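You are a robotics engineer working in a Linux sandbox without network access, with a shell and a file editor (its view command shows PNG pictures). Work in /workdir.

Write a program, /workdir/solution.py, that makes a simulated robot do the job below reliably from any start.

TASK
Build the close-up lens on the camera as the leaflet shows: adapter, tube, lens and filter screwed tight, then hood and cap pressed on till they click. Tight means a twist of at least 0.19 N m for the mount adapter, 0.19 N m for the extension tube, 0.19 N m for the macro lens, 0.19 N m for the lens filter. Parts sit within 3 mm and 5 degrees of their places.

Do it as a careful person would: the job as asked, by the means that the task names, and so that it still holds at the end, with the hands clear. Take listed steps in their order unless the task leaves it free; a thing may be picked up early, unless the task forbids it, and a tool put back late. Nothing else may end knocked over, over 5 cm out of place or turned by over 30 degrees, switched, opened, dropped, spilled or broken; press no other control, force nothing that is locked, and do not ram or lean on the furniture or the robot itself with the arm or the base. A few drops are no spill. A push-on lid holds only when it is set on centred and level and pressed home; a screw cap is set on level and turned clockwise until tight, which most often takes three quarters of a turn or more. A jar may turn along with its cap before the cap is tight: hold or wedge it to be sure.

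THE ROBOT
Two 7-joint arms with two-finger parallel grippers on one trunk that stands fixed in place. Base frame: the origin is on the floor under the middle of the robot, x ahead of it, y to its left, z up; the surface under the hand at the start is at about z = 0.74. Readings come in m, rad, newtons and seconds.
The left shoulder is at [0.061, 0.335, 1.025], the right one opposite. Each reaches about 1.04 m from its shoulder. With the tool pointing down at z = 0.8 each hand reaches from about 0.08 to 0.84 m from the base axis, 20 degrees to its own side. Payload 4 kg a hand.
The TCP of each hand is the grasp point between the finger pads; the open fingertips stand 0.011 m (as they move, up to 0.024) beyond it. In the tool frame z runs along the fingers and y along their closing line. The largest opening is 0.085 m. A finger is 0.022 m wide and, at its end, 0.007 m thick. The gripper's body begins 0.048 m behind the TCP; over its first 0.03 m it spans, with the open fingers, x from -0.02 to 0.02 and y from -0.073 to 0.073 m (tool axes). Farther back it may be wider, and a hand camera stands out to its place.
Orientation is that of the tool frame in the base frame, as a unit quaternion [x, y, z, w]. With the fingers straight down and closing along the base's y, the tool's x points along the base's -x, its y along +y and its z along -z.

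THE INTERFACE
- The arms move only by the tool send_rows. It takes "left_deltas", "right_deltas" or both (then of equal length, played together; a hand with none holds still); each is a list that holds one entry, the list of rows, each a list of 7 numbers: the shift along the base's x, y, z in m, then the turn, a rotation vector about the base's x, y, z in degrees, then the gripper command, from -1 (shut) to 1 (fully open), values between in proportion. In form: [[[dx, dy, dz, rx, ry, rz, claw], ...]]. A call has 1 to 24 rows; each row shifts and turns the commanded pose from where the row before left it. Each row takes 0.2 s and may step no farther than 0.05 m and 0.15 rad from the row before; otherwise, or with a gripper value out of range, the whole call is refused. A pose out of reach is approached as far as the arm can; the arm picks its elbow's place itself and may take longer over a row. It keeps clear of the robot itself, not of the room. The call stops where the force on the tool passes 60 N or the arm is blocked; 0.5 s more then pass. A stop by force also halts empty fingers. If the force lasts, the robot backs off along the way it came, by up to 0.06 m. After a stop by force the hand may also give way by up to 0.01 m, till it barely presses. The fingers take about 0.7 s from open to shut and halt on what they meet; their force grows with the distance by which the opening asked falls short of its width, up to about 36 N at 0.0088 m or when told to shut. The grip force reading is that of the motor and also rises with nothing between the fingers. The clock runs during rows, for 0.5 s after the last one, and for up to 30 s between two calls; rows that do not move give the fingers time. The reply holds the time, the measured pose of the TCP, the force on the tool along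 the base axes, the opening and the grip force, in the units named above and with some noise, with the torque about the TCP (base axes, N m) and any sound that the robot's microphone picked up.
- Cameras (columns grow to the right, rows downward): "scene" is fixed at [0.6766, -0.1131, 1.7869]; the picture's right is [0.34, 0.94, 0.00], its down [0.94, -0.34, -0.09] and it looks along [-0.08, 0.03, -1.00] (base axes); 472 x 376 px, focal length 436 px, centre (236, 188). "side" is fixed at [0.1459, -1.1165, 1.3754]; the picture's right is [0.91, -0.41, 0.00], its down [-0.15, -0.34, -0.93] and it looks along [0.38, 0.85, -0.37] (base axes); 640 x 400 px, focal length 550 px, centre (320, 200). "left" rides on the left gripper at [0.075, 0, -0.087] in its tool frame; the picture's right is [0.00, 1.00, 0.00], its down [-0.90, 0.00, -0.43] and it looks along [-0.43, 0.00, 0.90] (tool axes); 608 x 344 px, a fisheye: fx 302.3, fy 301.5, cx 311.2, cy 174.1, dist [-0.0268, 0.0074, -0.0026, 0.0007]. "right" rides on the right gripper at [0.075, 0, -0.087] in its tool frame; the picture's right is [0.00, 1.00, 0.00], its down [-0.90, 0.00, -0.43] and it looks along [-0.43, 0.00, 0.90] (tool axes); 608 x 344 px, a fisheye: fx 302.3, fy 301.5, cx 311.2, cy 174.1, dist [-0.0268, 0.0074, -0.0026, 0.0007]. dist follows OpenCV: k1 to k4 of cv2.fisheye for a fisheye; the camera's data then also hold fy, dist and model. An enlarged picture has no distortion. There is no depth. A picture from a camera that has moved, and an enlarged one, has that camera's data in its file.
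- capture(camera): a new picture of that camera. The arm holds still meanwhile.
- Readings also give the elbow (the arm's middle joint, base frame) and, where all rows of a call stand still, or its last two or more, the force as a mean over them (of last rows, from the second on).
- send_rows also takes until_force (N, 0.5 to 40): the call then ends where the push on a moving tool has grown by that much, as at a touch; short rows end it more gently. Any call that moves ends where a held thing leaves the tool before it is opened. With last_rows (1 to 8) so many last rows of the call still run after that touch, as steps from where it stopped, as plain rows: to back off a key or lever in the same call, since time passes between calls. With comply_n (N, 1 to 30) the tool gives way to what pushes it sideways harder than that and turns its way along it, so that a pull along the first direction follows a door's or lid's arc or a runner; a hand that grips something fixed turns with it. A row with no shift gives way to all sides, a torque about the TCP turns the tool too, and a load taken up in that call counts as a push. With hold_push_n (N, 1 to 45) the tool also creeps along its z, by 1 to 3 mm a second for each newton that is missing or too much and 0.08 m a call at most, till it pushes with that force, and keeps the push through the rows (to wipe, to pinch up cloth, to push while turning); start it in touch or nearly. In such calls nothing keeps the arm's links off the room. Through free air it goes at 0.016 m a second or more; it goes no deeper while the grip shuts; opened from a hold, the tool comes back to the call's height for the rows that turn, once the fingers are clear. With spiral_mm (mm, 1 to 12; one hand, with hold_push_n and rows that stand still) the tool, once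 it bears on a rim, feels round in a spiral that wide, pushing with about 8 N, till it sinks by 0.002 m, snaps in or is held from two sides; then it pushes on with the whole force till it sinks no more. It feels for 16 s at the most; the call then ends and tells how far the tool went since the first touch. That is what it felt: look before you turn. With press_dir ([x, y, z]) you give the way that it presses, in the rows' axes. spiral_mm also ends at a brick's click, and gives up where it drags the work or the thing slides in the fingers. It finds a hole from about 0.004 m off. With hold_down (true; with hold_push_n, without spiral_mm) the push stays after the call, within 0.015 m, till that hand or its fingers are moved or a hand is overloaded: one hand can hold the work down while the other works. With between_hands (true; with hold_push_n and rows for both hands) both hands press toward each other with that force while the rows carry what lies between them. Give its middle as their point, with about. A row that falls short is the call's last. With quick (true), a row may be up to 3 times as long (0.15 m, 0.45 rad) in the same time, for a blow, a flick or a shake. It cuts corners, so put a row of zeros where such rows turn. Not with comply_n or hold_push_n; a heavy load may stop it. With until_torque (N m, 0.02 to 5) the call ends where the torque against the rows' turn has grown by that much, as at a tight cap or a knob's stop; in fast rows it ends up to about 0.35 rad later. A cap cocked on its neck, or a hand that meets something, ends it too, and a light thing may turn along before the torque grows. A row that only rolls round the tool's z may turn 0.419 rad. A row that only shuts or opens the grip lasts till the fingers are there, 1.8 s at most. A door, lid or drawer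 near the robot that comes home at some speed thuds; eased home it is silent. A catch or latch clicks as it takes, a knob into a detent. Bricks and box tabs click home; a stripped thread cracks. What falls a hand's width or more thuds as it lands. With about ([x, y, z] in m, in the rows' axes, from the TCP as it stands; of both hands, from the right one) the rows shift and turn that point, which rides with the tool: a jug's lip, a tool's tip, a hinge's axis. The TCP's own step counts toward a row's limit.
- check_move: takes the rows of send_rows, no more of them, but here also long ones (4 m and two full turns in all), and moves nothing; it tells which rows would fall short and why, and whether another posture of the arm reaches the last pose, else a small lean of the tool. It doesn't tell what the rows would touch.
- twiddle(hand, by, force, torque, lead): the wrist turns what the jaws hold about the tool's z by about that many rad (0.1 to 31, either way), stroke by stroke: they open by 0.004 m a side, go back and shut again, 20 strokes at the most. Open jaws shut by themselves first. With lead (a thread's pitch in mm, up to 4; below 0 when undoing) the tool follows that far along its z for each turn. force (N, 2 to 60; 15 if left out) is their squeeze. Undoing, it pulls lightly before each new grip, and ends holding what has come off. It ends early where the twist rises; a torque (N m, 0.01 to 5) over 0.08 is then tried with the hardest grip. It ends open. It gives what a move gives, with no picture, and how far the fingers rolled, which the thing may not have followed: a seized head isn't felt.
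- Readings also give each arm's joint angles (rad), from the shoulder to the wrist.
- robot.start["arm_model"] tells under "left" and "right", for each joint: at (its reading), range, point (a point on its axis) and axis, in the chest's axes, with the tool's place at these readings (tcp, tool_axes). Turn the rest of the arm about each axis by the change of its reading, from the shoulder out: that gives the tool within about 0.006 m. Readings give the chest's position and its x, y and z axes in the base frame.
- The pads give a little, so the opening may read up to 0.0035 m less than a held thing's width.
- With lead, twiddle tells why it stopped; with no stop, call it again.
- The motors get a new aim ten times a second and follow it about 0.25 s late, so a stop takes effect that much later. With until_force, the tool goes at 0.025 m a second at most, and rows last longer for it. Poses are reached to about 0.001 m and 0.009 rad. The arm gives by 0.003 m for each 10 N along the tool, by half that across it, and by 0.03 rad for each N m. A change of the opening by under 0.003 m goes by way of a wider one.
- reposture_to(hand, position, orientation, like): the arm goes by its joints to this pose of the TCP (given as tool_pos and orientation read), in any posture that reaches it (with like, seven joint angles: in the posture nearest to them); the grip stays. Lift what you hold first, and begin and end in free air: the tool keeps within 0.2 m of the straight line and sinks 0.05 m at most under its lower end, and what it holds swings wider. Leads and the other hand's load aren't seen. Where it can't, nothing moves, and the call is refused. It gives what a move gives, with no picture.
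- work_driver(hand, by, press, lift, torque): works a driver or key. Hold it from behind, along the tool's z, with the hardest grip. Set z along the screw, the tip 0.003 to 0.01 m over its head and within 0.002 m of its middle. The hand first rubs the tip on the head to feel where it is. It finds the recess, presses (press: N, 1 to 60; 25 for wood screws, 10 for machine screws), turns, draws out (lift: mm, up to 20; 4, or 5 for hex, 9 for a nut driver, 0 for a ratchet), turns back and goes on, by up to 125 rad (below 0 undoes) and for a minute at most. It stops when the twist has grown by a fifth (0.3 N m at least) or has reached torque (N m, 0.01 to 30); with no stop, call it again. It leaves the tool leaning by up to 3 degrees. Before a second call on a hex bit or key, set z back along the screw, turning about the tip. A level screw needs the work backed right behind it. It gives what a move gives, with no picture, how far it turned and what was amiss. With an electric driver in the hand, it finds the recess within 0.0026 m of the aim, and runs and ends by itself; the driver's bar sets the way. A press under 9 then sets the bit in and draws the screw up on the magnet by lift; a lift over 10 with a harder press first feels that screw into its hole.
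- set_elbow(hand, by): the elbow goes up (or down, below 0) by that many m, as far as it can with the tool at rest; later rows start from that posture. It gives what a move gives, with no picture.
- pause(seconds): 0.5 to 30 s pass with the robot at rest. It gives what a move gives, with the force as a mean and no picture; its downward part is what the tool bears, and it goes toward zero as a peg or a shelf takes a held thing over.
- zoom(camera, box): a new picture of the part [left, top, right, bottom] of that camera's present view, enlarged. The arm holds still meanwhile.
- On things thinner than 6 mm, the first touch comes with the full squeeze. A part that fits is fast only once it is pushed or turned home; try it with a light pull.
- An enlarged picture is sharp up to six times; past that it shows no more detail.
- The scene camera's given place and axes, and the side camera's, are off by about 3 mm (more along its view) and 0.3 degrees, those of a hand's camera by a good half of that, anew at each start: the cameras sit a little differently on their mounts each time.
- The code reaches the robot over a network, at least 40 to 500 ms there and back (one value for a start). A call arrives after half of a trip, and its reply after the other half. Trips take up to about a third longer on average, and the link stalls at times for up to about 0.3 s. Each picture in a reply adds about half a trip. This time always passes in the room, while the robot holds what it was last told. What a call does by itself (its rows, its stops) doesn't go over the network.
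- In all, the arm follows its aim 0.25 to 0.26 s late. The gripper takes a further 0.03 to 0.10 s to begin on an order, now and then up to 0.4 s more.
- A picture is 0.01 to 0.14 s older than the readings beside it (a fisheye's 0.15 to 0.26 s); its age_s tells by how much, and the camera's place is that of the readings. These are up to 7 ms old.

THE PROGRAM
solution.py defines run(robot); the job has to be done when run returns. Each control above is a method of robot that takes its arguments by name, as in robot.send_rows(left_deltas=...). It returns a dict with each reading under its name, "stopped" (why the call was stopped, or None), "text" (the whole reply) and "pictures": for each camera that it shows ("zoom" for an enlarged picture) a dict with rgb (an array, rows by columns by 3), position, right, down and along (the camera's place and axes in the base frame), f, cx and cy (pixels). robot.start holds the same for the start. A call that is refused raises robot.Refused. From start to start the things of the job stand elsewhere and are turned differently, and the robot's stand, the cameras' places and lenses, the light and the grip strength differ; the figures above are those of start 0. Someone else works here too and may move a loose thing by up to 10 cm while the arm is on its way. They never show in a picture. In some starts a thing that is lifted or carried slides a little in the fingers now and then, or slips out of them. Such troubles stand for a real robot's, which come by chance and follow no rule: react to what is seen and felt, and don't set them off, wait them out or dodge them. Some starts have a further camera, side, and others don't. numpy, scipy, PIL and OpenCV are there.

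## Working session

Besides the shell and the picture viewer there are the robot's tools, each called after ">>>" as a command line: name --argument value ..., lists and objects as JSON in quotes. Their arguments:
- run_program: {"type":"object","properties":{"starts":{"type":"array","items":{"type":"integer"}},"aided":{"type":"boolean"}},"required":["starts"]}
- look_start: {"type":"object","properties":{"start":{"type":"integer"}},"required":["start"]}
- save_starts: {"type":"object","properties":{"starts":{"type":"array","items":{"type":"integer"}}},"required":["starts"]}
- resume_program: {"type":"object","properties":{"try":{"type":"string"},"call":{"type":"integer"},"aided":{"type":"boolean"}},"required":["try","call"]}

Start 0 reads:
time: 0.0
left_tool_pos: [0.4514, 0.0877, 1.0285]
left_orientation: [0.0, 1.0, 0.0, 0.0]
left_force: [-0.6, 0.3, 0.0]
left_moment: [0.01, -0.01, 0.0]
left_grip_width: 0.0851
left_gripper_force: 0.0
left_joint angles: [0.222, 0.428, -0.506, 1.428, 0.208, 1.339, 2.405]
left_elbow: [0.2295, 0.2977, 1.4085]
right_tool_pos: [0.47, -0.2729, 1.0477]
right_orientation: [0.0, 1.0, 0.0, 0.0]
right_force: [0.5, 0.2, 1.0]
right_moment: [0.03, 0.01, 0.06]
right_grip_width: 0.0851
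right_gripper_force: 0.0
right_joint angles: [-0.66, 0.569, -1.323, 1.522, 0.552, 1.478, 2.466]
right_elbow: [0.23, -0.4758, 1.3837]
chest position: [-0.0001, 0.0001, 1.0247]
chest axes: [[1.0, 0.0004, 0.0], [-0.0004, 1.0, 0.0], [0.0, 0.0, 1.0]]
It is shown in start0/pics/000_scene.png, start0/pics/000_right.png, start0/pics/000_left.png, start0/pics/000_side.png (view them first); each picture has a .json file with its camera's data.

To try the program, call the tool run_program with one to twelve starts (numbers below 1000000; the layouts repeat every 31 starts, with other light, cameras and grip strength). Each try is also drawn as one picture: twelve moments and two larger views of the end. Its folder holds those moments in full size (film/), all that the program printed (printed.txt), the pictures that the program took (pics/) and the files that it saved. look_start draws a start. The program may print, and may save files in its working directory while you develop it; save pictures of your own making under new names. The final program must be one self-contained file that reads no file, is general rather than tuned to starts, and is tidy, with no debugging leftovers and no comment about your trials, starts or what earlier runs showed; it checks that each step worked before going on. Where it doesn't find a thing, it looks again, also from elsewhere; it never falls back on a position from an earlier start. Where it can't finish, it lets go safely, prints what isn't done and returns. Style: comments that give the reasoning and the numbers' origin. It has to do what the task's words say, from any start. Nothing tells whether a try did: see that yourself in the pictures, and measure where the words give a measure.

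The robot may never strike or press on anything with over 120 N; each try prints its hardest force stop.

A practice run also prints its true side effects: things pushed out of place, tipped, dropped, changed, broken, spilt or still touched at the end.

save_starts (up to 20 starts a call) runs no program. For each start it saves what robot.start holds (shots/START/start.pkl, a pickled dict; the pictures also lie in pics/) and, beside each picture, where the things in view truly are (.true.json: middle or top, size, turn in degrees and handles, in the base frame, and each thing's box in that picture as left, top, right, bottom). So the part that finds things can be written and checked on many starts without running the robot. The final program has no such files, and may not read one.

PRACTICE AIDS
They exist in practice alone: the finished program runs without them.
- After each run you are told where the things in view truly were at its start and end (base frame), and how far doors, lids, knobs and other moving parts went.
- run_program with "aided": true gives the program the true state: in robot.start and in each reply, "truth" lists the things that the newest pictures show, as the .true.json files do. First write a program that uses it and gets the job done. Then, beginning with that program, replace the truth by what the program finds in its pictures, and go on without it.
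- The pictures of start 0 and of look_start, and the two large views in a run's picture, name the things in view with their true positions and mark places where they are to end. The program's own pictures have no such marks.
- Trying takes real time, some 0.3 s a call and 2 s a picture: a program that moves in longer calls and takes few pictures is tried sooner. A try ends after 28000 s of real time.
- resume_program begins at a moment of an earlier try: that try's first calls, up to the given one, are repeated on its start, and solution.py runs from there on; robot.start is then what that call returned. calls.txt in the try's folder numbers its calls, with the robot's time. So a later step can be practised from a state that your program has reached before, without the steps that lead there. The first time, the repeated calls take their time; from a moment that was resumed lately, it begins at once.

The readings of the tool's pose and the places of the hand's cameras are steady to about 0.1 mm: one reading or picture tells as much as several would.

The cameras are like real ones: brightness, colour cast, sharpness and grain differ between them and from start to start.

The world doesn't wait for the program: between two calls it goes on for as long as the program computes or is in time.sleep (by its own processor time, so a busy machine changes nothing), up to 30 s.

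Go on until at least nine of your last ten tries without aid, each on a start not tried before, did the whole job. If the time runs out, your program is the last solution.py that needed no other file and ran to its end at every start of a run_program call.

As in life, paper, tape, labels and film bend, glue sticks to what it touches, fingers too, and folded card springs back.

```bash
cd /workdir; ls -laR . | head -60; cat start0/pics/*.json; nproc; free -g; python3 -c "import cv2,scipy,numpy,sys;print(cv2.__version__,scipy.__version__,numpy.__version__,sys.version)"; pip list 2>/dev/null
```

```text
.:
total 16
drwxr-xr-x  4 agent agent 4096 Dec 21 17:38 .
drwxr-xr-x 22 root  root  4096 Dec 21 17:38 ..
drwxr-xr-x  2 agent agent 4096 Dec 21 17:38 pics
drwxr-xr-x  3 agent agent 4096 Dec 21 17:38 start0

./pics:
total 8
drwxr-xr-x 2 agent agent 4096 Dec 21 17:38 .
drwxr-xr-x 4 agent agent 4096 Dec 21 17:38 ..

./start0:
total 12
drwxr-xr-x 3 agent agent 4096 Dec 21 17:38 .
drwxr-xr-x 4 agent agent 4096 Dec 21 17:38 ..
drwxr-xr-x 2 agent agent 4096 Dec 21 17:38 pics

./start0/pics:
total 1076
drwxr-xr-x 2 agent agent   4096 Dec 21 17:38 .
drwxr-xr-x 3 agent agent   4096 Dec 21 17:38 ..
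-rw-r--r-- 1 agent agent    274 Jan  1  1970 000_left.json
-rw-r--r-- 1 agent agent 243133 Jan  1  1970 000_left.png
-rw-r--r-- 1 agent agent    275 Jan  1  1970 000_right.json
-rw-r--r-- 1 agent agent 238823 Jan  1  1970 000_right.png
-rw-r--r-- 1 agent agent    196 Jan  1  1970 000_scene.json
-rw-r--r-- 1 agent agent 242944 Jan  1  1970 000_scene.png
-rw-r--r-- 1 agent agent    198 Jan  1  1970 000_side.json
-rw-r--r-- 1 agent agent 341574 Jan  1  1970 000_side.png
{"position": [0.3765, 0.0877, 1.1169], "right": [-0.0001, 1.0, -0.0006], "down": [0.9031, 0.0003, 0.4295], "along": [0.4295, -0.0004, -0.9031], "f": 302.3, "cx": 311.2, "cy": 174.1, "fy": 301.5, "dist": [-0.0268, 0.0074, -0.0026, 0.0007], "model": "fisheye", "age_s": 0.248}{"position": [0.3958, -0.2722, 1.1342], "right": [0.0005, 1.0, -0.0005], "down": [0.9027, -0.0003, 0.4302], "along": [0.4302, -0.0007, -0.9027], "f": 302.3, "cx": 311.2, "cy": 174.1, "fy": 301.5, "dist": [-0.0268, 0.0074, -0.0026, 0.0007], "model": "fisheye", "age_s": 0.228}{"position": [0.6766, -0.1131, 1.7869], "right": [0.3441, 0.9389, 0.0], "down": [0.9354, -0.3428, -0.0872], "along": [-0.0819, 0.03, -0.9962], "f": 435.9, "cx": 236.0, "cy": 188.0, "age_s": 0.029}{"position": [0.1459, -1.1165, 1.3754], "right": [0.9103, -0.4139, 0.0], "down": [-0.1527, -0.3359, -0.9294], "along": [0.3847, 0.8461, -0.369], "f": 549.5, "cx": 320.0, "cy": 200.0, "age_s": 0.054}2
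               total        used        free      shared  buff/cache   available
Mem:               3           0           3           0           0           3
Swap:              0           0           0
4.12.0 1.16.1 2.3.5 3.13.15 (main, Aug  5 2026, 12:25:43) [GCC 15.3.0]
```

View /workdir/start0/pics/000_scene.png

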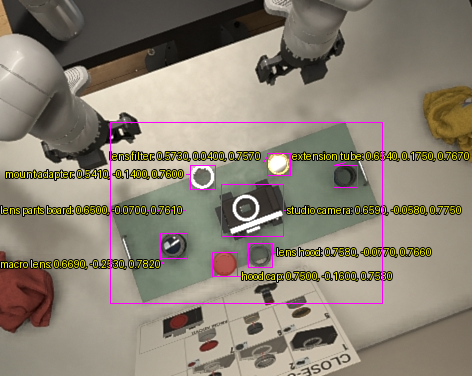

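View /workdir/start0/pics/000_right.png

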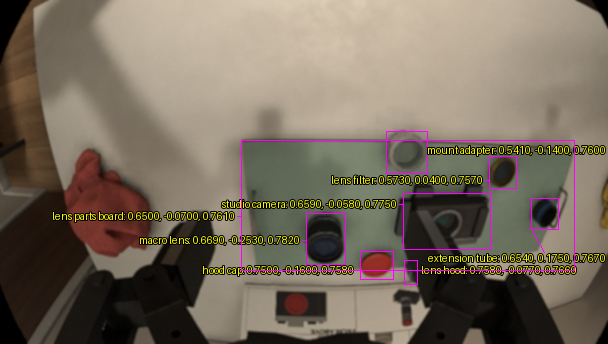

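View /workdir/start0/pics/000_left.png

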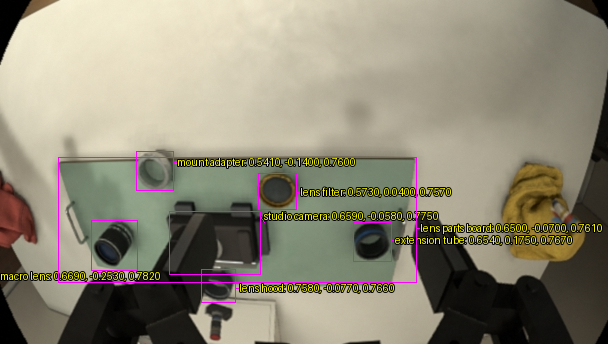

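View /workdir/start0/pics/000_side.png

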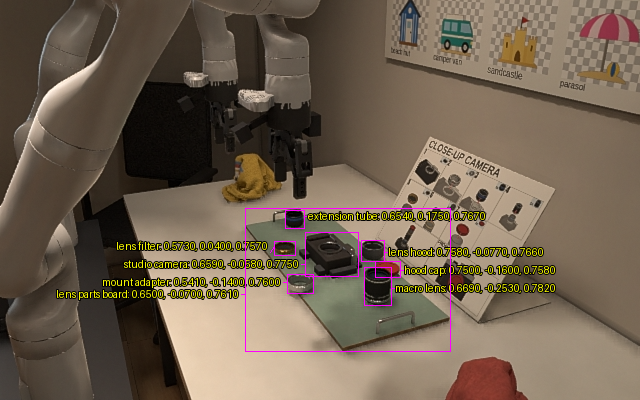

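>>> save_starts --starts '[0,1,2,3,4,5,6,7,8,9,10,11,12,13,14,15,16,17,18,19]'

```text
shots/0: start.pkl, pics/000_scene.true.json, pics/000_right.true.json, pics/000_left.true.json, pics/000_side.true.json
shots/1: start.pkl, pics/000_scene.true.json, pics/000_right.true.json, pics/000_left.true.json, pics/000_side.true.json
shots/2: start.pkl, pics/000_scene.true.json, pics/000_right.true.json, pics/000_left.true.json, pics/000_side.true.json
shots/3: start.pkl, pics/000_scene.true.json, pics/000_right.true.json, pics/000_left.true.json, pics/000_side.true.json
shots/4: start.pkl, pics/000_scene.true.json, pics/000_right.true.json, pics/000_left.true.json, pics/000_side.true.json
shots/5: start.pkl, pics/000_scene.true.json, pics/000_right.true.json, pics/000_left.true.json, pics/000_side.true.json
shots/6: start.pkl, pics/000_scene.true.json, pics/000_right.true.json, pics/000_left.true.json, pics/000_side.true.json
shots/7: start.pkl, pics/000_scene.true.json, pics/000_right.true.json, pics/000_left.true.json, pics/000_side.true.json
shots/8: start.pkl, pics/000_scene.true.json, pics/000_right.true.json, pics/000_left.true.json, pics/000_side.true.json
shots/9: start.pkl, pics/000_scene.true.json, pics/000_right.true.json, pics/000_left.true.json, pics/000_side.true.json
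shots/10: start.pkl, pics/000_scene.true.json, pics/000_right.true.json, pics/000_left.true.json, pics/000_side.true.json
shots/11: start.pkl, pics/000_scene.true.json, pics/000_right.true.json, pics/000_left.true.json, pics/000_side.true.json
shots/12: start.pkl, pics/000_scene.true.json, pics/000_right.true.json, pics/000_left.true.json, pics/000_side.true.json
shots/13: start.pkl, pics/000_scene.true.json, pics/000_right.true.json, pics/000_left.true.json, pics/000_side.true.json
shots/14: start.pkl, pics/000_scene.true.json, pics/000_right.true.json, pics/000_left.true.json, pics/000_side.true.json
shots/15: start.pkl, pics/000_scene.true.json, pics/000_right.true.json, pics/000_left.true.json, pics/000_side.true.json
shots/16: start.pkl, pics/000_scene.true.json, pics/000_right.true.json, pics/000_left.true.json, pics/000_side.true.json
shots/17: start.pkl, pics/000_scene.true.json, pics/000_right.true.json, pics/000_left.true.json, pics/000_side.true.json
shots/18: start.pkl, pics/000_scene.true.json, pics/000_right.true.json, pics/000_left.true.json, pics/000_side.true.json
shots/19: start.pkl, pics/000_scene.true.json, pics/000_right.true.json, pics/000_left.true.json, pics/000_side.true.json
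```

```bash
cd /workdir; ls shots/0/pics shots/1/pics; cat shots/0/pics/000_scene.true.json; python3 -c "
import pickle
s=pickle.load(open('shots/0/start.pkl','rb'))
for k,v in s.items():
    if k=='pictures':
        for c,p in v.items(): print(c,{a:(b if a!='rgb' else b.shape) for a,b in p.items()})
    else: print(k,repr(v))
"
```

```text
shots/0/pics:
000_left.json
000_left.png
000_left.true.json
000_right.json
000_right.png
000_right.true.json
000_scene.json
000_scene.png
000_scene.true.json
000_side.json
000_side.png
000_side.true.json

shots/1/pics:
000_left.json
000_left.png
000_left.true.json
000_right.json
000_right.png
000_right.true.json
000_scene.json
000_scene.png
000_scene.true.json
000_side.json
000_side.png
000_side.true.json
{"time_s": 0.0, "things": [{"name": "mount adapter", "centre": [0.541, -0.14, 0.76], "size": [0.056, 0.056, 0.019], "yaw": 50.0, "tilt": 0, "foot_top_z": [0.751, 0.77], "box": [190, 165, 215, 189]}, {"name": "extension tube", "centre": [0.654, 0.175, 0.767], "size": [0.05, 0.05, 0.033], "yaw": 81.0, "tilt": 0, "foot_top_z": [0.751, 0.784], "box": [333, 165, 357, 187]}, {"name": "macro lens", "centre": [0.669, -0.253, 0.782], "size": [0.054, 0.054, 0.063], "yaw": -80.0, "tilt": 0, "foot_top_z": [0.751, 0.814], "box": [160, 233, 187, 258]}, {"name": "lens filter", "centre": [0.573, 0.04, 0.757], "size": [0.052, 0.052, 0.013], "yaw": 89.0, "tilt": 0, "foot_top_z": [0.751, 0.764], "box": [267, 153, 290, 175]}, {"name": "lens hood", "centre": [0.758, -0.077, 0.766], "size": [0.054, 0.054, 0.031], "yaw": 85.0, "tilt": 0, "foot_top_z": [0.751, 0.782], "box": [248, 243, 272, 267]}, {"name": "hood cap", "centre": [0.75, -0.16, 0.758], "size": [0.056, 0.056, 0.014], "yaw": 86.0, "tilt": 0, "foot_top_z": [0.751, 0.765], "box": [212, 252, 237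, 276]}, {"name": "studio camera", "centre": [0.659, -0.058, 0.775], "size": [0.126, 0.092, 0.049], "yaw": -90.0, "tilt": 0, "foot_top_z": [0.751, 0.8], "box": [221, 184, 283, 236]}, {"name": "lens parts board", "centre": [0.65, -0.07, 0.761], "size": [0.6, 0.24, 0.042], "yaw": -90.0, "tilt": 0, "foot_top_z": [0.74, 0.782], "box": [110, 122, 382, 303]}]}stopped None
text 'time: 0.0\nleft_tool_pos: [0.4514, 0.0877, 1.0285]\nleft_orientation: [0.0, 1.0, 0.0, 0.0]\nleft_force: [-0.6, 0.3, 0.0]\nleft_moment: [0.01, -0.01, 0.0]\nleft_grip_width: 0.0851\nleft_gripper_force: 0.0\nleft_joint angles: [0.222, 0.428, -0.506, 1.428, 0.208, 1.339, 2.405]\nleft_elbow: [0.2295, 0.2977, 1.4085]\nright_tool_pos: [0.47, -0.2729, 1.0477]\nright_orientation: [0.0, 1.0, 0.0, 0.0]\nright_force: [0.5, 0.2, 1.0]\nright_moment: [0.03, 0.01, 0.06]\nright_grip_width: 0.0851\nright_gripper_force: 0.0\nright_joint angles: [-0.66, 0.569, -1.323, 1.522, 0.552, 1.478, 2.466]\nright_elbow: [0.23, -0.4758, 1.3837]\nchest position: [-0.0001, 0.0001, 1.0247]\nchest axes: [[1.0, 0.0004, 0.0], [-0.0004, 1.0, 0.0], [0.0, 0.0, 1.0]]'
time 0.0
left_tool_pos [0.4514, 0.0877, 1.0285]
left_orientation [0.0, 1.0, 0.0, 0.0]
left_force [-0.6, 0.3, 0.0]
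left_moment [0.01, -0.01, 0.0]
left_grip_width 0.0851
left_gripper_force 0.0
left_joint angles [0.222, 0.428, -0.506, 1.428, 0.208, 1.339, 2.405]
left_elbow [0.2295, 0.2977, 1.4085]
right_tool_pos [0.47, -0.2729, 1.0477]
right_orientation [0.0, 1.0, 0.0, 0.0]
right_force [0.5, 0.2, 1.0]
right_moment [0.03, 0.01, 0.06]
right_grip_width 0.0851
right_gripper_force 0.0
right_joint angles [-0.66, 0.569, -1.323, 1.522, 0.552, 1.478, 2.466]
right_elbow [0.23, -0.4758, 1.3837]
chest position [-0.0001, 0.0001, 1.0247]
chest axes [[1.0, 0.0004, 0.0], [-0.0004, 1.0, 0.0], [0.0, 0.0, 1.0]]
scene {'position': array([ 0.6766, -0.1131,  1.7869]), 'right': array([0.3441, 0.9389, 0.    ]), 'down': array([ 0.9354, -0.3428, -0.0872]), 'along': array([-0.0819,  0.03  , -0.9962]), 'f': 435.9, 'cx': 236.0, 'cy': 188.0, 'age_s': 0.029, 'rgb': (376, 472, 3)}
right {'position': array([ 0.3958, -0.2722,  1.1342]), 'right': array([ 5.e-04,  1.e+00, -5.e-04]), 'down': array([ 9.027e-01, -3.000e-04,  4.302e-01]), 'along': array([ 4.302e-01, -7.000e-04, -9.027e-01]), 'f': 302.3, 'cx': 311.2, 'cy': 174.1, 'fy': 301.5, 'dist': array([-0.0268,  0.0074, -0.0026,  0.0007]), 'model': 'fisheye', 'age_s': 0.228, 'rgb': (344, 608, 3)}
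left {'position': array([0.3765, 0.0877, 1.1169]), 'right': array([-1.e-04,  1.e+00, -6.e-04]), 'down': array([9.031e-01, 3.000e-04, 4.295e-01]), 'along': array([ 4.295e-01, -4.000e-04, -9.031e-01]), 'f': 302.3, 'cx': 311.2, 'cy': 174.1, 'fy': 301.5, 'dist': array([-0.0268,  0.0074, -0.0026,  0.0007]), 'model': 'fisheye', 'age_s': 0.248, 'rgb': (344, 608, 3)}
side {'position': array([ 0.1459, -1.1165,  1.3754]), 'right': array([ 0.9103, -0.4139,  0.    ]), 'down': array([-0.1527, -0.3359, -0.9294]), 'along': array([ 0.3847,  0.8461, -0.369 ]), 'f': 549.5, 'cx': 320.0, 'cy': 200.0, 'age_s': 0.054, 'rgb': (400, 640, 3)}
arm_model {'left': {'at': [0.22113, 0.42795, -0.50615, 1.42838, 0.20839, 1.33849, 2.40437], 'range': [[-3.05433, 3.05433], [-2.19911, 2.19911], [-3.05433, 3.05433], [0.03491, 2.53073], [-3.05433, 3.05433], [-2.04204, 2.04204], [-3.05433, 3.05433]], 'point': [[0.06, 0.33, -0.1284], [0.0612, 0.3352, 0.0], [0.1478, 0.3223, 0.1914], [0.229, 0.2983, 0.3841], [0.3752, 0.1572, 0.3374], [0.4515, 0.0878, 0.313], [0.4514, 0.0877, 0.1455]], 'axis': [[0.0, 0.0, -1.0], [0.2194, 0.9756, 0.0], [0.405, -0.091, 0.9098], [0.6222, 0.7566, -0.2012], [0.7207, -0.6539, -0.2303], [0.672, 0.7406, 0.0001], [0.0001, 0.0, -1.0]], 'slides': [False, False, False, False, False, False, False], 'tcp': [0.4514, 0.0877, 0.0035], 'tool_axes': [[-1.0, -0.0004, -0.0001], [-0.0004, 1.0, 0.0], [0.0001, 0.0, -1.0]]}, 'right': {'at': [-0.65904, 0.5688, -1.32226, 1.5221, 0.55187, 1.47882, 2.46615], 'range': [[-3.05433, 3.05433], [-2.19911, 2.19911], [-3.05433, 3.05433], [0.03491, 2.53073], [-3.05433, 3.05433], [-2.04204, 2.04204], [-3.05433, 3.05433]], 'point': [[0.06, -0.33, -0.1284], [0.0567, -0.3343, 0.0], [0.1424, -0.4087, 0.1773], [0.2288, -0.4736, 0.3579], [0.3876, -0.3394, 0.3422], [0.4699,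 -0.2733, 0.3325], [0.4699, -0.2732, 0.165]], 'axis': [[0.0, 0.0, 1.0], [0.6123, 0.7906, 0.0], [-0.4258, 0.3298, -0.8426], [-0.4951, 0.6945, 0.522], [-0.7772, -0.6226, 0.0912], [-0.6252, 0.7805, -0.0002], [-0.0006, -0.0003, 1.0]], 'slides': [False, False, False, False, False, False, False], 'tcp': [0.47, -0.2731, 0.023], 'tool_axes': [[-1.0, 0.0001, -0.0006], [0.0001, 1.0, 0.0003], [0.0006, 0.0003, -1.0]]}}
```

```bash
cd /workdir; cat > show_truth.py <<'E'
import json,pickle,glob,sys,os
for s in sorted(int(x) for x in os.listdir('shots')):
    st=pickle.load(open(f'shots/{s}/start.pkl','rb'))
    th={}
    for f in glob.glob(f'shots/{s}/pics/*.true.json'):
        for t in json.load(open(f))['things']: th[t['name']]=t
    print(s, list(st['pictures']), st['left_tool_pos'], st['right_tool_pos'], st['chest position'], st['pictures']['scene']['position'])
    for n,t in th.items(): print('   ',n,t['centre'],t['size'],t['yaw'],t['tilt'],t['foot_top_z'])
E
python3 show_truth.py; python3 -c "
from PIL import Image
W=Image.new('RGB',(472*4,376*3))
for i in range(12): W.paste(Image.open(f'shots/{i}/pics/000_scene.png'),(472*(i%4),376*(i//4)))
W.save('m.png')"
```

```text
0 ['scene', 'right', 'left', 'side'] [0.4514, 0.0877, 1.0285] [0.47, -0.2729, 1.0477] [-0.0001, 0.0001, 1.0247] [ 0.6766 -0.1131  1.7869]
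    mount adapter [0.541, -0.14, 0.76] [0.056, 0.056, 0.019] 50.0 0 [0.751, 0.77]
    extension tube [0.654, 0.175, 0.767] [0.05, 0.05, 0.033] 81.0 0 [0.751, 0.784]
    macro lens [0.669, -0.253, 0.782] [0.054, 0.054, 0.063] -80.0 0 [0.751, 0.814]
    lens filter [0.573, 0.04, 0.757] [0.052, 0.052, 0.013] 89.0 0 [0.751, 0.764]
    lens hood [0.758, -0.077, 0.766] [0.054, 0.054, 0.031] 85.0 0 [0.751, 0.782]
    hood cap [0.75, -0.16, 0.758] [0.056, 0.056, 0.014] 86.0 0 [0.751, 0.765]
    studio camera [0.659, -0.058, 0.775] [0.126, 0.092, 0.049] -90.0 0 [0.751, 0.8]
    lens parts board [0.65, -0.07, 0.761] [0.6, 0.24, 0.042] -90.0 0 [0.74, 0.782]
1 ['scene', 'right', 'left', 'side'] [0.5145, 0.175, 1.0047] [0.4712, -0.2709, 1.0808] [0.0001, -0.0002, 1.0246] [ 0.419  -0.0241  1.7138]
    mount adapter [0.751, -0.221, 0.76] [0.056, 0.056, 0.019] -90.0 0 [0.751, 0.77]
    extension tube [0.636, -0.256, 0.767] [0.05, 0.05, 0.033] 137.0 0 [0.751, 0.784]
    macro lens [0.76, -0.075, 0.782] [0.054, 0.054, 0.063] -151.0 0 [0.751, 0.814]
    lens filter [0.55, -0.045, 0.757] [0.052, 0.052, 0.013] 23.0 0 [0.751, 0.764]
    lens hood [0.633, 0.109, 0.766] [0.054, 0.054, 0.031] -172.0 0 [0.751, 0.782]
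    hood cap [0.563, -0.424, 0.757] [0.056, 0.056, 0.014] 154.0 27 [0.733, 0.78]Traceback (most recent call last):
  File "/workdir/show_truth.py", line 8, in <module>
    for n,t in th.items(): print('   ',n,t['centre'],t['size'],t['yaw'],t['tilt'],t['foot_top_z'])
                                                     ~^^^^^^^^
KeyError: 'size'
```

View /workdir/m.png

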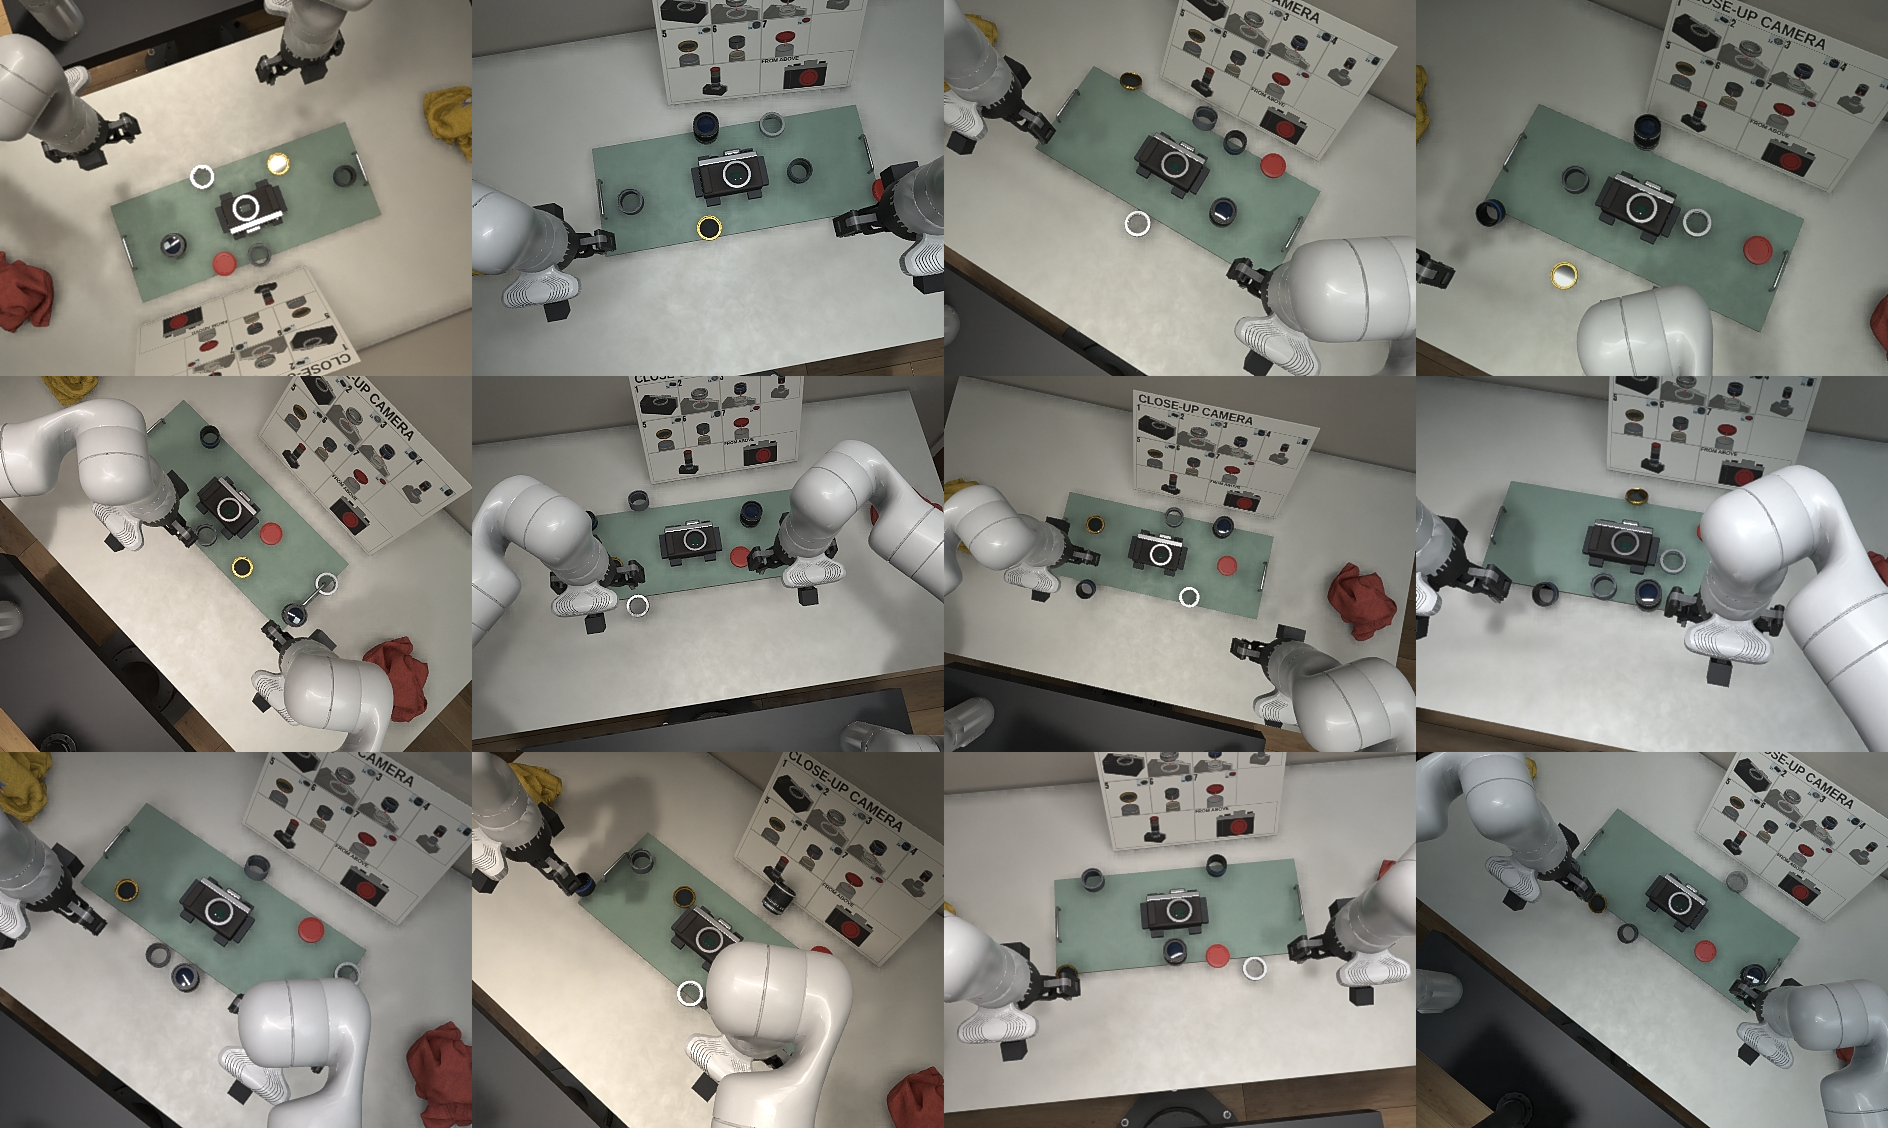

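```bash
cd /workdir; cat > show_truth.py <<'E'
import json,pickle,glob,sys,os
for s in sorted(int(x) for x in os.listdir('shots')):
    if len(sys.argv)>1 and s<int(sys.argv[1]): continue
    st=pickle.load(open(f'shots/{s}/start.pkl','rb'))
    th={}
    for f in glob.glob(f'shots/{s}/pics/*.true.json'):
        for t in json.load(open(f))['things']: th[t['name']]=t
    print(s, 'side' in st['pictures'], st['left_tool_pos'], st['right_tool_pos'])
    for n,t in th.items():
        if 'size' in t: print('   ',n.split()[-1],t['centre'],t['yaw'] if n in('studio camera','lens parts board') else '',t['tilt'] or '',t['foot_top_z'][0])
        else: print('   ',t)
E
python3 show_truth.py
```

```text
0 True [0.4514, 0.0877, 1.0285] [0.47, -0.2729, 1.0477]
    adapter [0.541, -0.14, 0.76]   0.751
    tube [0.654, 0.175, 0.767]   0.751
    lens [0.669, -0.253, 0.782]   0.751
    filter [0.573, 0.04, 0.757]   0.751
    hood [0.758, -0.077, 0.766]   0.751
    cap [0.75, -0.16, 0.758]   0.751
    camera [0.659, -0.058, 0.775] -90.0  0.751
    board [0.65, -0.07, 0.761] -90.0  0.74
1 True [0.5145, 0.175, 1.0047] [0.4712, -0.2709, 1.0808]
    adapter [0.751, -0.221, 0.76]   0.751
    tube [0.636, -0.256, 0.767]   0.751
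    lens [0.76, -0.075, 0.782]   0.751
    filter [0.55, -0.045, 0.757]   0.751
    hood [0.633, 0.109, 0.766]   0.751
    cap [0.563, -0.424, 0.757]  27 0.733
    {'name': 'yellow t-shirt', 'centre': [0.635, 0.46, 0.774], 'corners': [[0.541, 0.471, 0.744], [0.581, 0.37, 0.741], [0.744, 0.456, 0.743], [0.693, 0.547, 0.755]], 'top_z': 0.861, 'box': [443, 123, 559, 264]}
    camera [0.659, -0.108, 0.775] -90.0  0.751
    board [0.65, -0.12, 0.761] -90.0  0.74
2 True [0.461, 0.2882, 1.0404] [0.4215, -0.1839, 1.0997]
    adapter [0.451, 0.087, 0.749]   0.74
    tube [0.715, -0.004, 0.767]   0.751
    lens [0.559, -0.059, 0.782]   0.751
    filter [0.728, 0.28, 0.755]  23 0.738
    hood [0.732, 0.084, 0.763]  23 0.737
    cap [0.715, -0.102, 0.758]   0.751
    camera [0.609, 0.092, 0.775] -90.0  0.751
    board [0.6, 0.08, 0.761] -90.0  0.74
3 True [0.4517, 0.086, 1.09] [0.4938, -0.2271, 1.0214]
    adapter [0.72, -0.228, 0.76]   0.751
    tube [0.57, 0.149, 0.764]  30 0.732
    lens [0.846, -0.062, 0.774]  8 0.738
    filter [0.52, -0.035, 0.746]   0.74
    hood [0.698, 0.028, 0.766]   0.751
    cap [0.721, -0.357, 0.758]   0.751
    camera [0.709, -0.108, 0.775] -90.0  0.751
    board [0.7, -0.12, 0.761] -90.0  0.74
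4 True [0.5212, 0.154, 1.0357] [0.5141, -0.1756, 1.0181]
    adapter [0.692, -0.163, 0.76]   0.751
    tube [0.744, 0.302, 0.767]   0.751
    lens [0.58, -0.159, 0.782]   0.751
    filter [0.573, 0.01, 0.757]   0.751
    hood [0.564, 0.129, 0.766]   0.751
    cap [0.683, 0.02, 0.758]   0.751
    camera [0.659, 0.142, 0.775] -90.0  0.751
    board [0.65, 0.13, 0.761] -90.0  0.74
    {'name': 'red t-shirt', 'centre': [0.644, -0.44, 0.774], 'corners': [[0.534, -0.46, 0.741], [0.622, -0.534, 0.742], [0.745, -0.394, 0.748], [0.648, -0.351, 0.764]], 'top_z': 0.852, 'box': [-6, 125, 60, 233]}
5 True [0.4327, 0.1557, 1.0691] [0.4275, -0.1693, 1.064]
    adapter [0.456, 0.146, 0.752]  8 0.738
    tube [0.698, 0.254, 0.767]   0.751
    lens [0.647, -0.175, 0.782]   0.751
    filter [0.566, 0.199, 0.757]   0.751
    hood [0.74, 0.114, 0.761]  17 0.735
    cap [0.544, -0.132, 0.758]   0.751
    camera [0.609, -0.008, 0.775] -90.0  0.751
    board [0.6, -0.02, 0.761] -90.0  0.74
6 True [0.534, 0.1008, 1.0195] [0.44, -0.3193, 1.1095]
    adapter [0.5, -0.171, 0.76]   0.751
    tube [0.46, 0.114, 0.762]  18 0.737
    lens [0.707, -0.22, 0.782]   0.751
    filter [0.642, 0.133, 0.757]   0.751
    hood [0.709, -0.081, 0.766]   0.751
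    cap [0.609, -0.256, 0.758]   0.751
    camera [0.609, -0.058, 0.775] -90.0  0.751
    board [0.6, -0.07, 0.761] -90.0  0.74
7 True [0.4167, 0.1948, 1.0725] [0.4312, -0.1591, 1.0695]
    adapter [0.635, -0.075, 0.76]   0.751
    tube [0.514, 0.173, 0.763]  22 0.736
    lens [0.543, -0.039, 0.782]   0.751
    filter [0.78, 0.033, 0.754]  22 0.735
    hood [0.551, 0.057, 0.766]   0.751
    cap [0.721, -0.142, 0.758]   0.751
    camera [0.659, 0.042, 0.775] -90.0  0.751
    board [0.65, 0.03, 0.761] -90.0  0.74
8 True [0.4106, 0.2067, 1.0783] [0.4359, -0.1464, 1.0664]
    adapter [0.646, -0.214, 0.76]   0.751
    tube [0.45, 0.136, 0.756]   0.74
    lens [0.444, 0.056, 0.771]   0.74
    filter [0.525, 0.281, 0.757]   0.751
    hood [0.731, 0.077, 0.763]  24 0.734
    cap [0.685, -0.098, 0.758]   0.751
    camera [0.609, 0.092, 0.775] -90.0  0.751
    board [0.6, 0.08, 0.761] -90.0  0.74
9 True [0.4502, 0.0936, 1.075] [0.4447, -0.3126, 1.1108]
    adapter [0.484, -0.16, 0.76]   0.751
    tube [0.518, 0.194, 0.763]  24 0.734
    lens [0.775, -0.172, 0.776]  59 0.733
    filter [0.646, -0.002, 0.757]   0.751
    hood [0.647, 0.13, 0.766]   0.751
    cap [0.732, -0.327, 0.754]  19 0.737
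    camera [0.609, -0.108, 0.775] -90.0  0.751
    board [0.6, -0.12, 0.761] -90.0  0.74
10 True [0.428, 0.1679, 1.0882] [0.4559, -0.2959, 1.062]
    adapter [0.5, -0.232, 0.749]   0.74
    tube [0.76, -0.172, 0.767]   0.751
    lens [0.549, -0.051, 0.782]   0.751
    filter [0.526, 0.204, 0.756]  28 0.735
    hood [0.752, 0.131, 0.766]   0.751
    cap [0.537, -0.149, 0.758]   0.751
    camera [0.659, -0.058, 0.775] -90.0  0.751
    board [0.65, -0.07, 0.761] -90.0  0.74
11 True [0.4348, 0.1491, 1.0817] [0.4654, -0.2808, 1.0284]
    adapter [0.744, -0.102, 0.752]  8 0.738
    tube [0.46, 0.043, 0.762]  18 0.737
    lens [0.558, -0.272, 0.782]   0.751
    filter [0.476, 0.156, 0.756]  29 0.733
    hood [0.504, 0.271, 0.766]   0.751
    cap [0.542, -0.143, 0.758]   0.751
    camera [0.609, -0.008, 0.775] -90.0  0.751
    board [0.6, -0.02, 0.761] -90.0  0.74
    {'name': 'red t-shirt', 'centre': [0.594, -0.589, 0.774], 'corners': [[0.485, -0.61, 0.741], [0.573, -0.684, 0.742], [0.695, -0.544, 0.748], [0.598, -0.501, 0.764]], 'top_z': 0.852, 'box': [-13, 141, 41, 229]}
12 True [0.4874, 0.2401, 1.0292] [0.4891, -0.2369, 1.0536]
    adapter [0.467, -0.047, 0.756]  20 0.735
    tube [0.743, 0.327, 0.759]  9 0.738
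    lens [0.453, -0.148, 0.776]  17 0.736
    filter [0.589, 0.268, 0.757]   0.751
    hood [0.707, 0.191, 0.766]   0.751
    cap [0.637, -0.055, 0.758]   0.751
    camera [0.609, 0.092, 0.775] -90.0  0.751
    board [0.6, 0.08, 0.761] -90.0  0.74
    {'name': 'red t-shirt', 'centre': [0.594, -0.489, 0.774], 'corners': [[0.485, -0.51, 0.741], [0.573, -0.584, 0.742], [0.695, -0.444, 0.748], [0.598, -0.401, 0.764]], 'top_z': 0.852, 'box': [-21, 123, 23, 222]}
13 True [0.4823, 0.2502, 1.0665] [0.4389, -0.1364, 1.0587]
    adapter [0.47, -0.229, 0.757]  23 0.733
    tube [0.469, 0.033, 0.764]  28 0.733
    lens [0.772, 0.028, 0.776]  59 0.733
    filter [0.521, -0.142, 0.757]   0.751
    hood [0.529, 0.231, 0.766]   0.751
    cap [0.745, -0.181, 0.75]  7 0.738
    camera [0.609, -0.008, 0.775] -90.0  0.751
    board [0.6, -0.02, 0.761] -90.0  0.74
    {'name': 'yellow t-shirt', 'centre': [0.585, 0.559, 0.774], 'corners': [[0.491, 0.571, 0.744], [0.531, 0.47, 0.741], [0.694, 0.556, 0.743], [0.643, 0.647, 0.755]], 'top_z': 0.861, 'box': [446, 102, 548, 223]}
14 True [0.4309, 0.1602, 1.1048] [0.5193, -0.1605, 1.0359]
    adapter [0.649, -0.106, 0.76]   0.751
    tube [0.677, 0.342, 0.767]   0.751
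    lens [0.485, -0.128, 0.782]   0.751
    filter [0.546, 0.422, 0.746]   0.74
    hood [0.492, 0.152, 0.766]   0.751
    cap [0.498, -0.004, 0.758]   0.751
    camera [0.609, 0.092, 0.775] -90.0  0.751
    board [0.6, 0.08, 0.761] -90.0  0.74
    leaflet [0.868, -0.026, 0.873]   0.74
    {'name': 'red t-shirt', 'centre': [0.594, -0.49, 0.774], 'corners': [[0.484, -0.51, 0.741], [0.572, -0.584, 0.742], [0.695, -0.444, 0.748], [0.598, -0.401, 0.764]], 'top_z': 0.852, 'box': [8, 137, 67, 228]}
15 True [0.4392, 0.3206, 1.1098] [0.4454, -0.1143, 1.0914]
    adapter [0.671, 0.249, 0.76]   0.751
    tube [0.761, -0.013, 0.767]   0.751
    lens [0.625, -0.146, 0.782]   0.751
    filter [0.678, 0.329, 0.757]   0.751
    hood [0.787, 0.289, 0.762]  19 0.735
    cap [0.505, 0.04, 0.75]  7 0.738
    camera [0.659, 0.092, 0.775] -90.0  0.751
    board [0.65, 0.08, 0.761] -90.0  0.74
16 True [0.4317, 0.1589, 1.0967] [0.4578, -0.2931, 1.0741]
    adapter [0.622, -0.26, 0.76]   0.751
    tube [0.515, 0.166, 0.763]  23 0.737
    lens [0.741, -0.117, 0.782]   0.751
    filter [0.725, 0.103, 0.757]   0.751
    hood [0.64, 0.108, 0.766]   0.751
    cap [0.553, 0.033, 0.758]   0.751
    camera [0.659, -0.008, 0.775] -90.0  0.751
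    board [0.65, -0.02, 0.761] -90.0  0.74
17 True [0.4471, 0.1075, 1.0979] [0.4785, -0.2576, 1.0336]
    adapter [0.652, -0.317, 0.76]   0.751
    tube [0.519, 0.121, 0.764]  29 0.733
    lens [0.728, -0.17, 0.782]   0.751
    filter [0.637, 0.105, 0.757]   0.751
    hood [0.8, 0.175, 0.755]   0.74
    cap [0.578, -0.324, 0.757]  27 0.738
    camera [0.659, -0.008, 0.775] -90.0  0.751
    board [0.65, -0.02, 0.761] -90.0  0.74
18 True [0.5063, 0.1972, 1.0088] [0.4897, -0.2357, 1.0611]
    adapter [0.644, 0.089, 0.76]   0.751
    tube [0.73, 0.101, 0.767]   0.751
    lens [0.75, -0.225, 0.782]   0.751
    filter [0.459, -0.275, 0.746]   0.74
    hood [0.795, -0.032, 0.758]  8 0.739
    cap [0.497, -0.153, 0.747]   0.74
    camera [0.659, -0.058, 0.775] -90.0  0.751
    board [0.65, -0.07, 0.761] -90.0  0.74
    {'name': 'yellow t-shirt', 'centre': [0.635, 0.51, 0.774], 'corners': [[0.541, 0.521, 0.744], [0.581, 0.42, 0.741], [0.744, 0.506, 0.743], [0.693, 0.597, 0.755]], 'top_z': 0.861, 'box': [456, 131, 568, 265]}
19 True [0.468, 0.2763, 1.0899] [0.4444, -0.1181, 1.0733]
    adapter [0.467, -0.11, 0.756]  20 0.737
    tube [0.732, 0.089, 0.763]  26 0.735
    lens [0.759, 0.173, 0.777]  55 0.733
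    filter [0.664, 0.303, 0.757]   0.751
    hood [0.46, 0.274, 0.761]  17 0.737
    cap [0.595, -0.144, 0.758]   0.751
    camera [0.609, 0.092, 0.775] -90.0  0.751
    board [0.6, 0.08, 0.761] -90.0  0.74
```

>>> save_starts --starts '[20,21,22,23,24,25,26,27,28,29,30,31,32,40]'

```text
shots/20: start.pkl, pics/000_scene.true.json, pics/000_right.true.json, pics/000_left.true.json, pics/000_side.true.json
shots/21: start.pkl, pics/000_scene.true.json, pics/000_right.true.json, pics/000_left.true.json, pics/000_side.true.json
shots/22: start.pkl, pics/000_scene.true.json, pics/000_right.true.json, pics/000_left.true.json, pics/000_side.true.json
shots/23: start.pkl, pics/000_scene.true.json, pics/000_right.true.json, pics/000_left.true.json, pics/000_side.true.json
shots/24: start.pkl, pics/000_scene.true.json, pics/000_right.true.json, pics/000_left.true.json, pics/000_side.true.json
shots/25: start.pkl, pics/000_scene.true.json, pics/000_right.true.json, pics/000_left.true.json, pics/000_side.true.json
shots/26: start.pkl, pics/000_scene.true.json, pics/000_right.true.json, pics/000_left.true.json, pics/000_side.true.json
shots/27: start.pkl, pics/000_scene.true.json, pics/000_right.true.json, pics/000_left.true.json, pics/000_side.true.json
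shots/28: start.pkl, pics/000_scene.true.json, pics/000_right.true.json, pics/000_left.true.json, pics/000_side.true.json
shots/29: start.pkl, pics/000_scene.true.json, pics/000_right.true.json, pics/000_left.true.json, pics/000_side.true.json
shots/30: start.pkl, pics/000_scene.true.json, pics/000_right.true.json, pics/000_left.true.json, pics/000_side.true.json
shots/31: start.pkl, pics/000_scene.true.json, pics/000_right.true.json, pics/000_left.true.json, pics/000_side.true.json
shots/32: start.pkl, pics/000_scene.true.json, pics/000_right.true.json, pics/000_left.true.json, pics/000_side.true.json
shots/40: start.pkl, pics/000_scene.true.json, pics/000_right.true.json, pics/000_left.true.json, pics/000_side.true.json
```

```bash
cd /workdir; python3 show_truth.py 20 | grep -v shirt
```

```text
20 True [0.4315, 0.1584, 1.0876] [0.4239, -0.1779, 1.1085]
    adapter [0.656, -0.033, 0.76]   0.751
    tube [0.736, 0.12, 0.763]  21 0.737
    lens [0.717, -0.127, 0.782]   0.751
    filter [0.488, 0.176, 0.757]   0.751
    hood [0.441, 0.056, 0.755]   0.74
    cap [0.739, 0.009, 0.753]  16 0.737
    camera [0.609, 0.092, 0.775] -90.0  0.751
    board [0.6, 0.08, 0.761] -90.0  0.74
21 True [0.4678, 0.2763, 1.0507] [0.5216, -0.1523, 1.0251]
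    adapter [0.6, -0.159, 0.76]   0.751
    tube [0.733, 0.193, 0.763]  25 0.735
    lens [0.684, -0.05, 0.782]   0.751
    filter [0.581, 0.267, 0.757]   0.751
    hood [0.532, 0.396, 0.762]  20 0.735
    cap [0.467, 0.078, 0.754]  19 0.736
    camera [0.609, 0.092, 0.775] -90.0  0.751
    board [0.6, 0.08, 0.761] -90.0  0.74
    leaflet [0.884, -0.044, 0.873]   0.74
22 True [0.4511, 0.0894, 1.1002] [0.4581, -0.2927, 1.0504]
    adapter [0.449, -0.228, 0.749]   0.74
    tube [0.529, 0.082, 0.767]   0.751
    lens [0.764, -0.13, 0.774]  70 0.728
    filter [0.602, -0.31, 0.757]   0.751
    hood [0.653, 0.005, 0.766]   0.751
    cap [0.506, -0.114, 0.758]   0.751
    camera [0.609, -0.108, 0.775] -90.0  0.751
    board [0.6, -0.12, 0.761] -90.0  0.74
23 True [0.5131, 0.1789, 1.0461] [0.4159, -0.1962, 1.1066]
    adapter [0.712, 0.028, 0.76]   0.751
    tube [0.696, 0.265, 0.767]   0.751
    lens [0.685, -0.183, 0.782]   0.751
    filter [0.475, 0.119, 0.756]  28 0.733
    hood [0.617, 0.156, 0.766]   0.751
    cap [0.477, 0.001, 0.757]  29 0.738
    camera [0.609, 0.042, 0.775] -90.0  0.751
    board [0.6, 0.03, 0.761] -90.0  0.74
24 True [0.4171, 0.1941, 1.0809] [0.5172, -0.1663, 1.0087]
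    adapter [0.495, -0.117, 0.749]   0.74
    tube [0.79, -0.06, 0.762]  18 0.738
    lens [0.539, -0.02, 0.782]   0.751
    filter [0.76, 0.055, 0.757]   0.751
    hood [0.553, 0.141, 0.766]   0.751
    cap [0.646, -0.13, 0.758]   0.751
    camera [0.659, -0.008, 0.775] -90.0  0.751
    board [0.65, -0.02, 0.761] -90.0  0.74
25 True [0.4912, 0.2324, 1.0707] [0.4895, -0.2366, 1.0147]
    adapter [0.789, -0.146, 0.755]  17 0.737
    tube [0.649, 0.196, 0.767]   0.751
    lens [0.552, -0.078, 0.782]   0.751
    filter [0.539, 0.066, 0.757]   0.751
    hood [0.562, 0.221, 0.766]   0.751
    cap [0.505, -0.184, 0.75]  7 0.739
    camera [0.659, -0.008, 0.775] -90.0  0.751
    board [0.65, -0.02, 0.761] -90.0  0.74
26 True [0.4297, 0.1634, 1.0842] [0.4151, -0.1978, 1.0854]
    adapter [0.524, -0.125, 0.758]  27 0.735
    tube [0.782, 0.338, 0.763]  26 0.734
    lens [0.803, -0.107, 0.767]  90 0.733
    filter [0.511, 0.279, 0.752]  16 0.736
    hood [0.55, 0.162, 0.766]   0.751
    cap [0.638, -0.041, 0.758]   0.751
    camera [0.659, 0.142, 0.775] -90.0  0.751
    board [0.65, 0.13, 0.761] -90.0  0.74
27 True [0.5201, 0.3316, 1.0371] [0.5139, -0.1766, 1.0358]
    adapter [0.506, -0.062, 0.752]  8 0.738
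    tube [0.662, 0.273, 0.767]   0.751
    lens [0.758, 0.139, 0.782]   0.751
    filter [0.756, -0.011, 0.757]   0.751
    hood [0.532, 0.053, 0.766]   0.751
    cap [0.504, -0.183, 0.75]  7 0.738
    camera [0.659, 0.042, 0.775] -90.0  0.751
    board [0.65, 0.03, 0.761] -90.0  0.74
28 True [0.537, 0.0825, 1.0141] [0.4558, -0.2959, 1.0802]
    adapter [0.545, -0.217, 0.749]   0.74
    tube [0.557, -0.078, 0.759]  9 0.738
    lens [0.731, -0.364, 0.782]   0.751
    filter [0.695, 0.002, 0.757]   0.751
    hood [0.605, 0.16, 0.766]   0.751
    cap [0.814, -0.269, 0.758]   0.751
    camera [0.709, -0.108, 0.775] -90.0  0.751
    board [0.7, -0.12, 0.761] -90.0  0.74
29 True [0.4768, 0.2607, 1.0046] [0.5216, -0.1515, 1.0245]
    adapter [0.57, 0.188, 0.76]   0.751
    tube [0.769, 0.222, 0.767]   0.751
    lens [0.7, -0.198, 0.782]   0.751
    filter [0.759, 0.145, 0.757]   0.751
    hood [0.762, 0.032, 0.766]   0.751
    cap [0.549, 0.077, 0.758]   0.751
    camera [0.659, 0.042, 0.775] -90.0  0.751
    board [0.65, 0.03, 0.761] -90.0  0.74
    leaflet [0.927, -0.088, 0.873]   0.74
30 True [0.4209, 0.1846, 1.0659] [0.4437, -0.1204, 1.0462]
    adapter [0.725, 0.13, 0.759]  30 0.731
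    tube [0.68, 0.33, 0.767]   0.751
    lens [0.596, -0.173, 0.782]   0.751
    filter [0.691, -0.037, 0.757]   0.751
    hood [0.487, 0.14, 0.766]   0.751
    cap [0.458, -0.001, 0.753]  15 0.738
    camera [0.609, 0.092, 0.775] -90.0  0.751
    board [0.6, 0.08, 0.761] -90.0  0.74
31 True [0.5395, 0.0647, 1.0769] [0.4536, -0.2996, 1.0636]
    adapter [0.541, -0.14, 0.76]   0.751
    tube [0.654, 0.175, 0.767]   0.751
    lens [0.669, -0.253, 0.782]   0.751
    filter [0.573, 0.04, 0.757]   0.751
    hood [0.758, -0.077, 0.766]   0.751
    cap [0.75, -0.16, 0.758]   0.751
    camera [0.659, -0.058, 0.775] -90.0  0.751
    board [0.65, -0.07, 0.761] -90.0  0.74
32 True [0.4474, 0.1058, 1.0777] [0.4128, -0.2024, 1.1029]
    adapter [0.751, -0.221, 0.76]   0.751
    tube [0.636, -0.256, 0.767]   0.751
    lens [0.76, -0.075, 0.782]   0.751
    filter [0.55, -0.045, 0.757]   0.751
    hood [0.633, 0.109, 0.766]   0.751
    cap [0.563, -0.424, 0.757]  27 0.733
    camera [0.659, -0.108, 0.775] -90.0  0.751
    board [0.65, -0.12, 0.761] -90.0  0.74
40 True [0.4496, 0.0972, 1.0997] [0.5117, -0.3267, 1.0144]
    adapter [0.484, -0.16, 0.76]   0.751
    tube [0.518, 0.193, 0.763]  24 0.734
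    lens [0.774, -0.172, 0.776]  59 0.733
    filter [0.646, -0.003, 0.757]   0.751
    hood [0.647, 0.13, 0.766]   0.751
    cap [0.732, -0.327, 0.754]  19 0.737
    camera [0.609, -0.108, 0.775] -90.0  0.751
    board [0.6, -0.12, 0.761] -90.0  0.74
    leaflet [0.897, -0.23, 0.873]   0.74
```

>>> look_start --start 9

```text
time: 0.0
left_tool_pos: [0.4502, 0.0936, 1.075]
left_orientation: [0.0, 1.0, 0.0, 0.0]
left_force: [0.2, -0.7, 0.1]
left_moment: [0.03, 0.03, 0.01]
left_grip_width: 0.0849
left_gripper_force: 0.1
left_joint angles: [0.307, 0.375, -0.36, 1.325, 0.129, 1.464, 2.485]
left_elbow: [0.2072, 0.2885, 1.4166]
right_tool_pos: [0.4447, -0.3126, 1.1108]
right_orientation: [0.0, 1.0, 0.0, 0.001]
right_force: [0.8, -0.3, 0.3]
right_moment: [-0.02, -0.02, 0.0]
right_grip_width: 0.0852
right_gripper_force: 0.0
right_joint angles: [-0.843, 0.483, -1.429, 1.436, 0.48, 1.625, 2.602]
right_elbow: [0.1765, -0.4777, 1.3991]
chest position: [-0.0001, 0.0001, 1.0248]
chest axes: [[1.0, 0.0004, 0.0], [-0.0004, 1.0, 0.0], [0.0, 0.0, 1.0]]
pictures: runs/003_start9/pics/000_scene.png, runs/003_start9/pics/000_right.png, runs/003_start9/pics/000_left.png, runs/003_start9/pics/000_side.png
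```

View /workdir/runs/003_start9/pics/000_side.png

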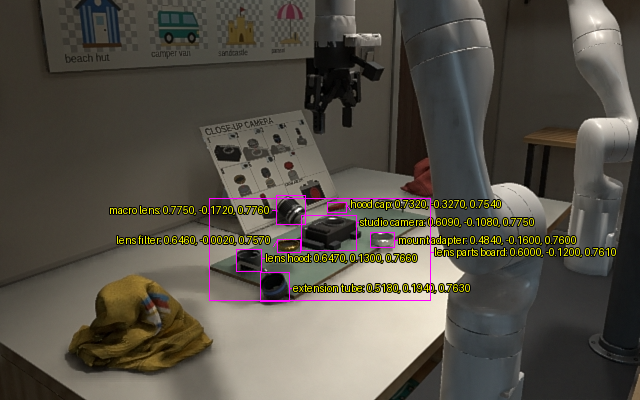

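```bash
cd /workdir; python3 -c "
from PIL import Image
W=Image.new('RGB',(640*3,400*3))
for k,i in enumerate([9,13,19,22,26,3,12,30,23]): W.paste(Image.open(f'shots/{i}/pics/000_side.png').crop((150,120,550,370)).resize((640,400),Image.LANCZOS),(640*(k%3),400*(k//3)))
W.save('m.png')"
```

```text
(no output)
```

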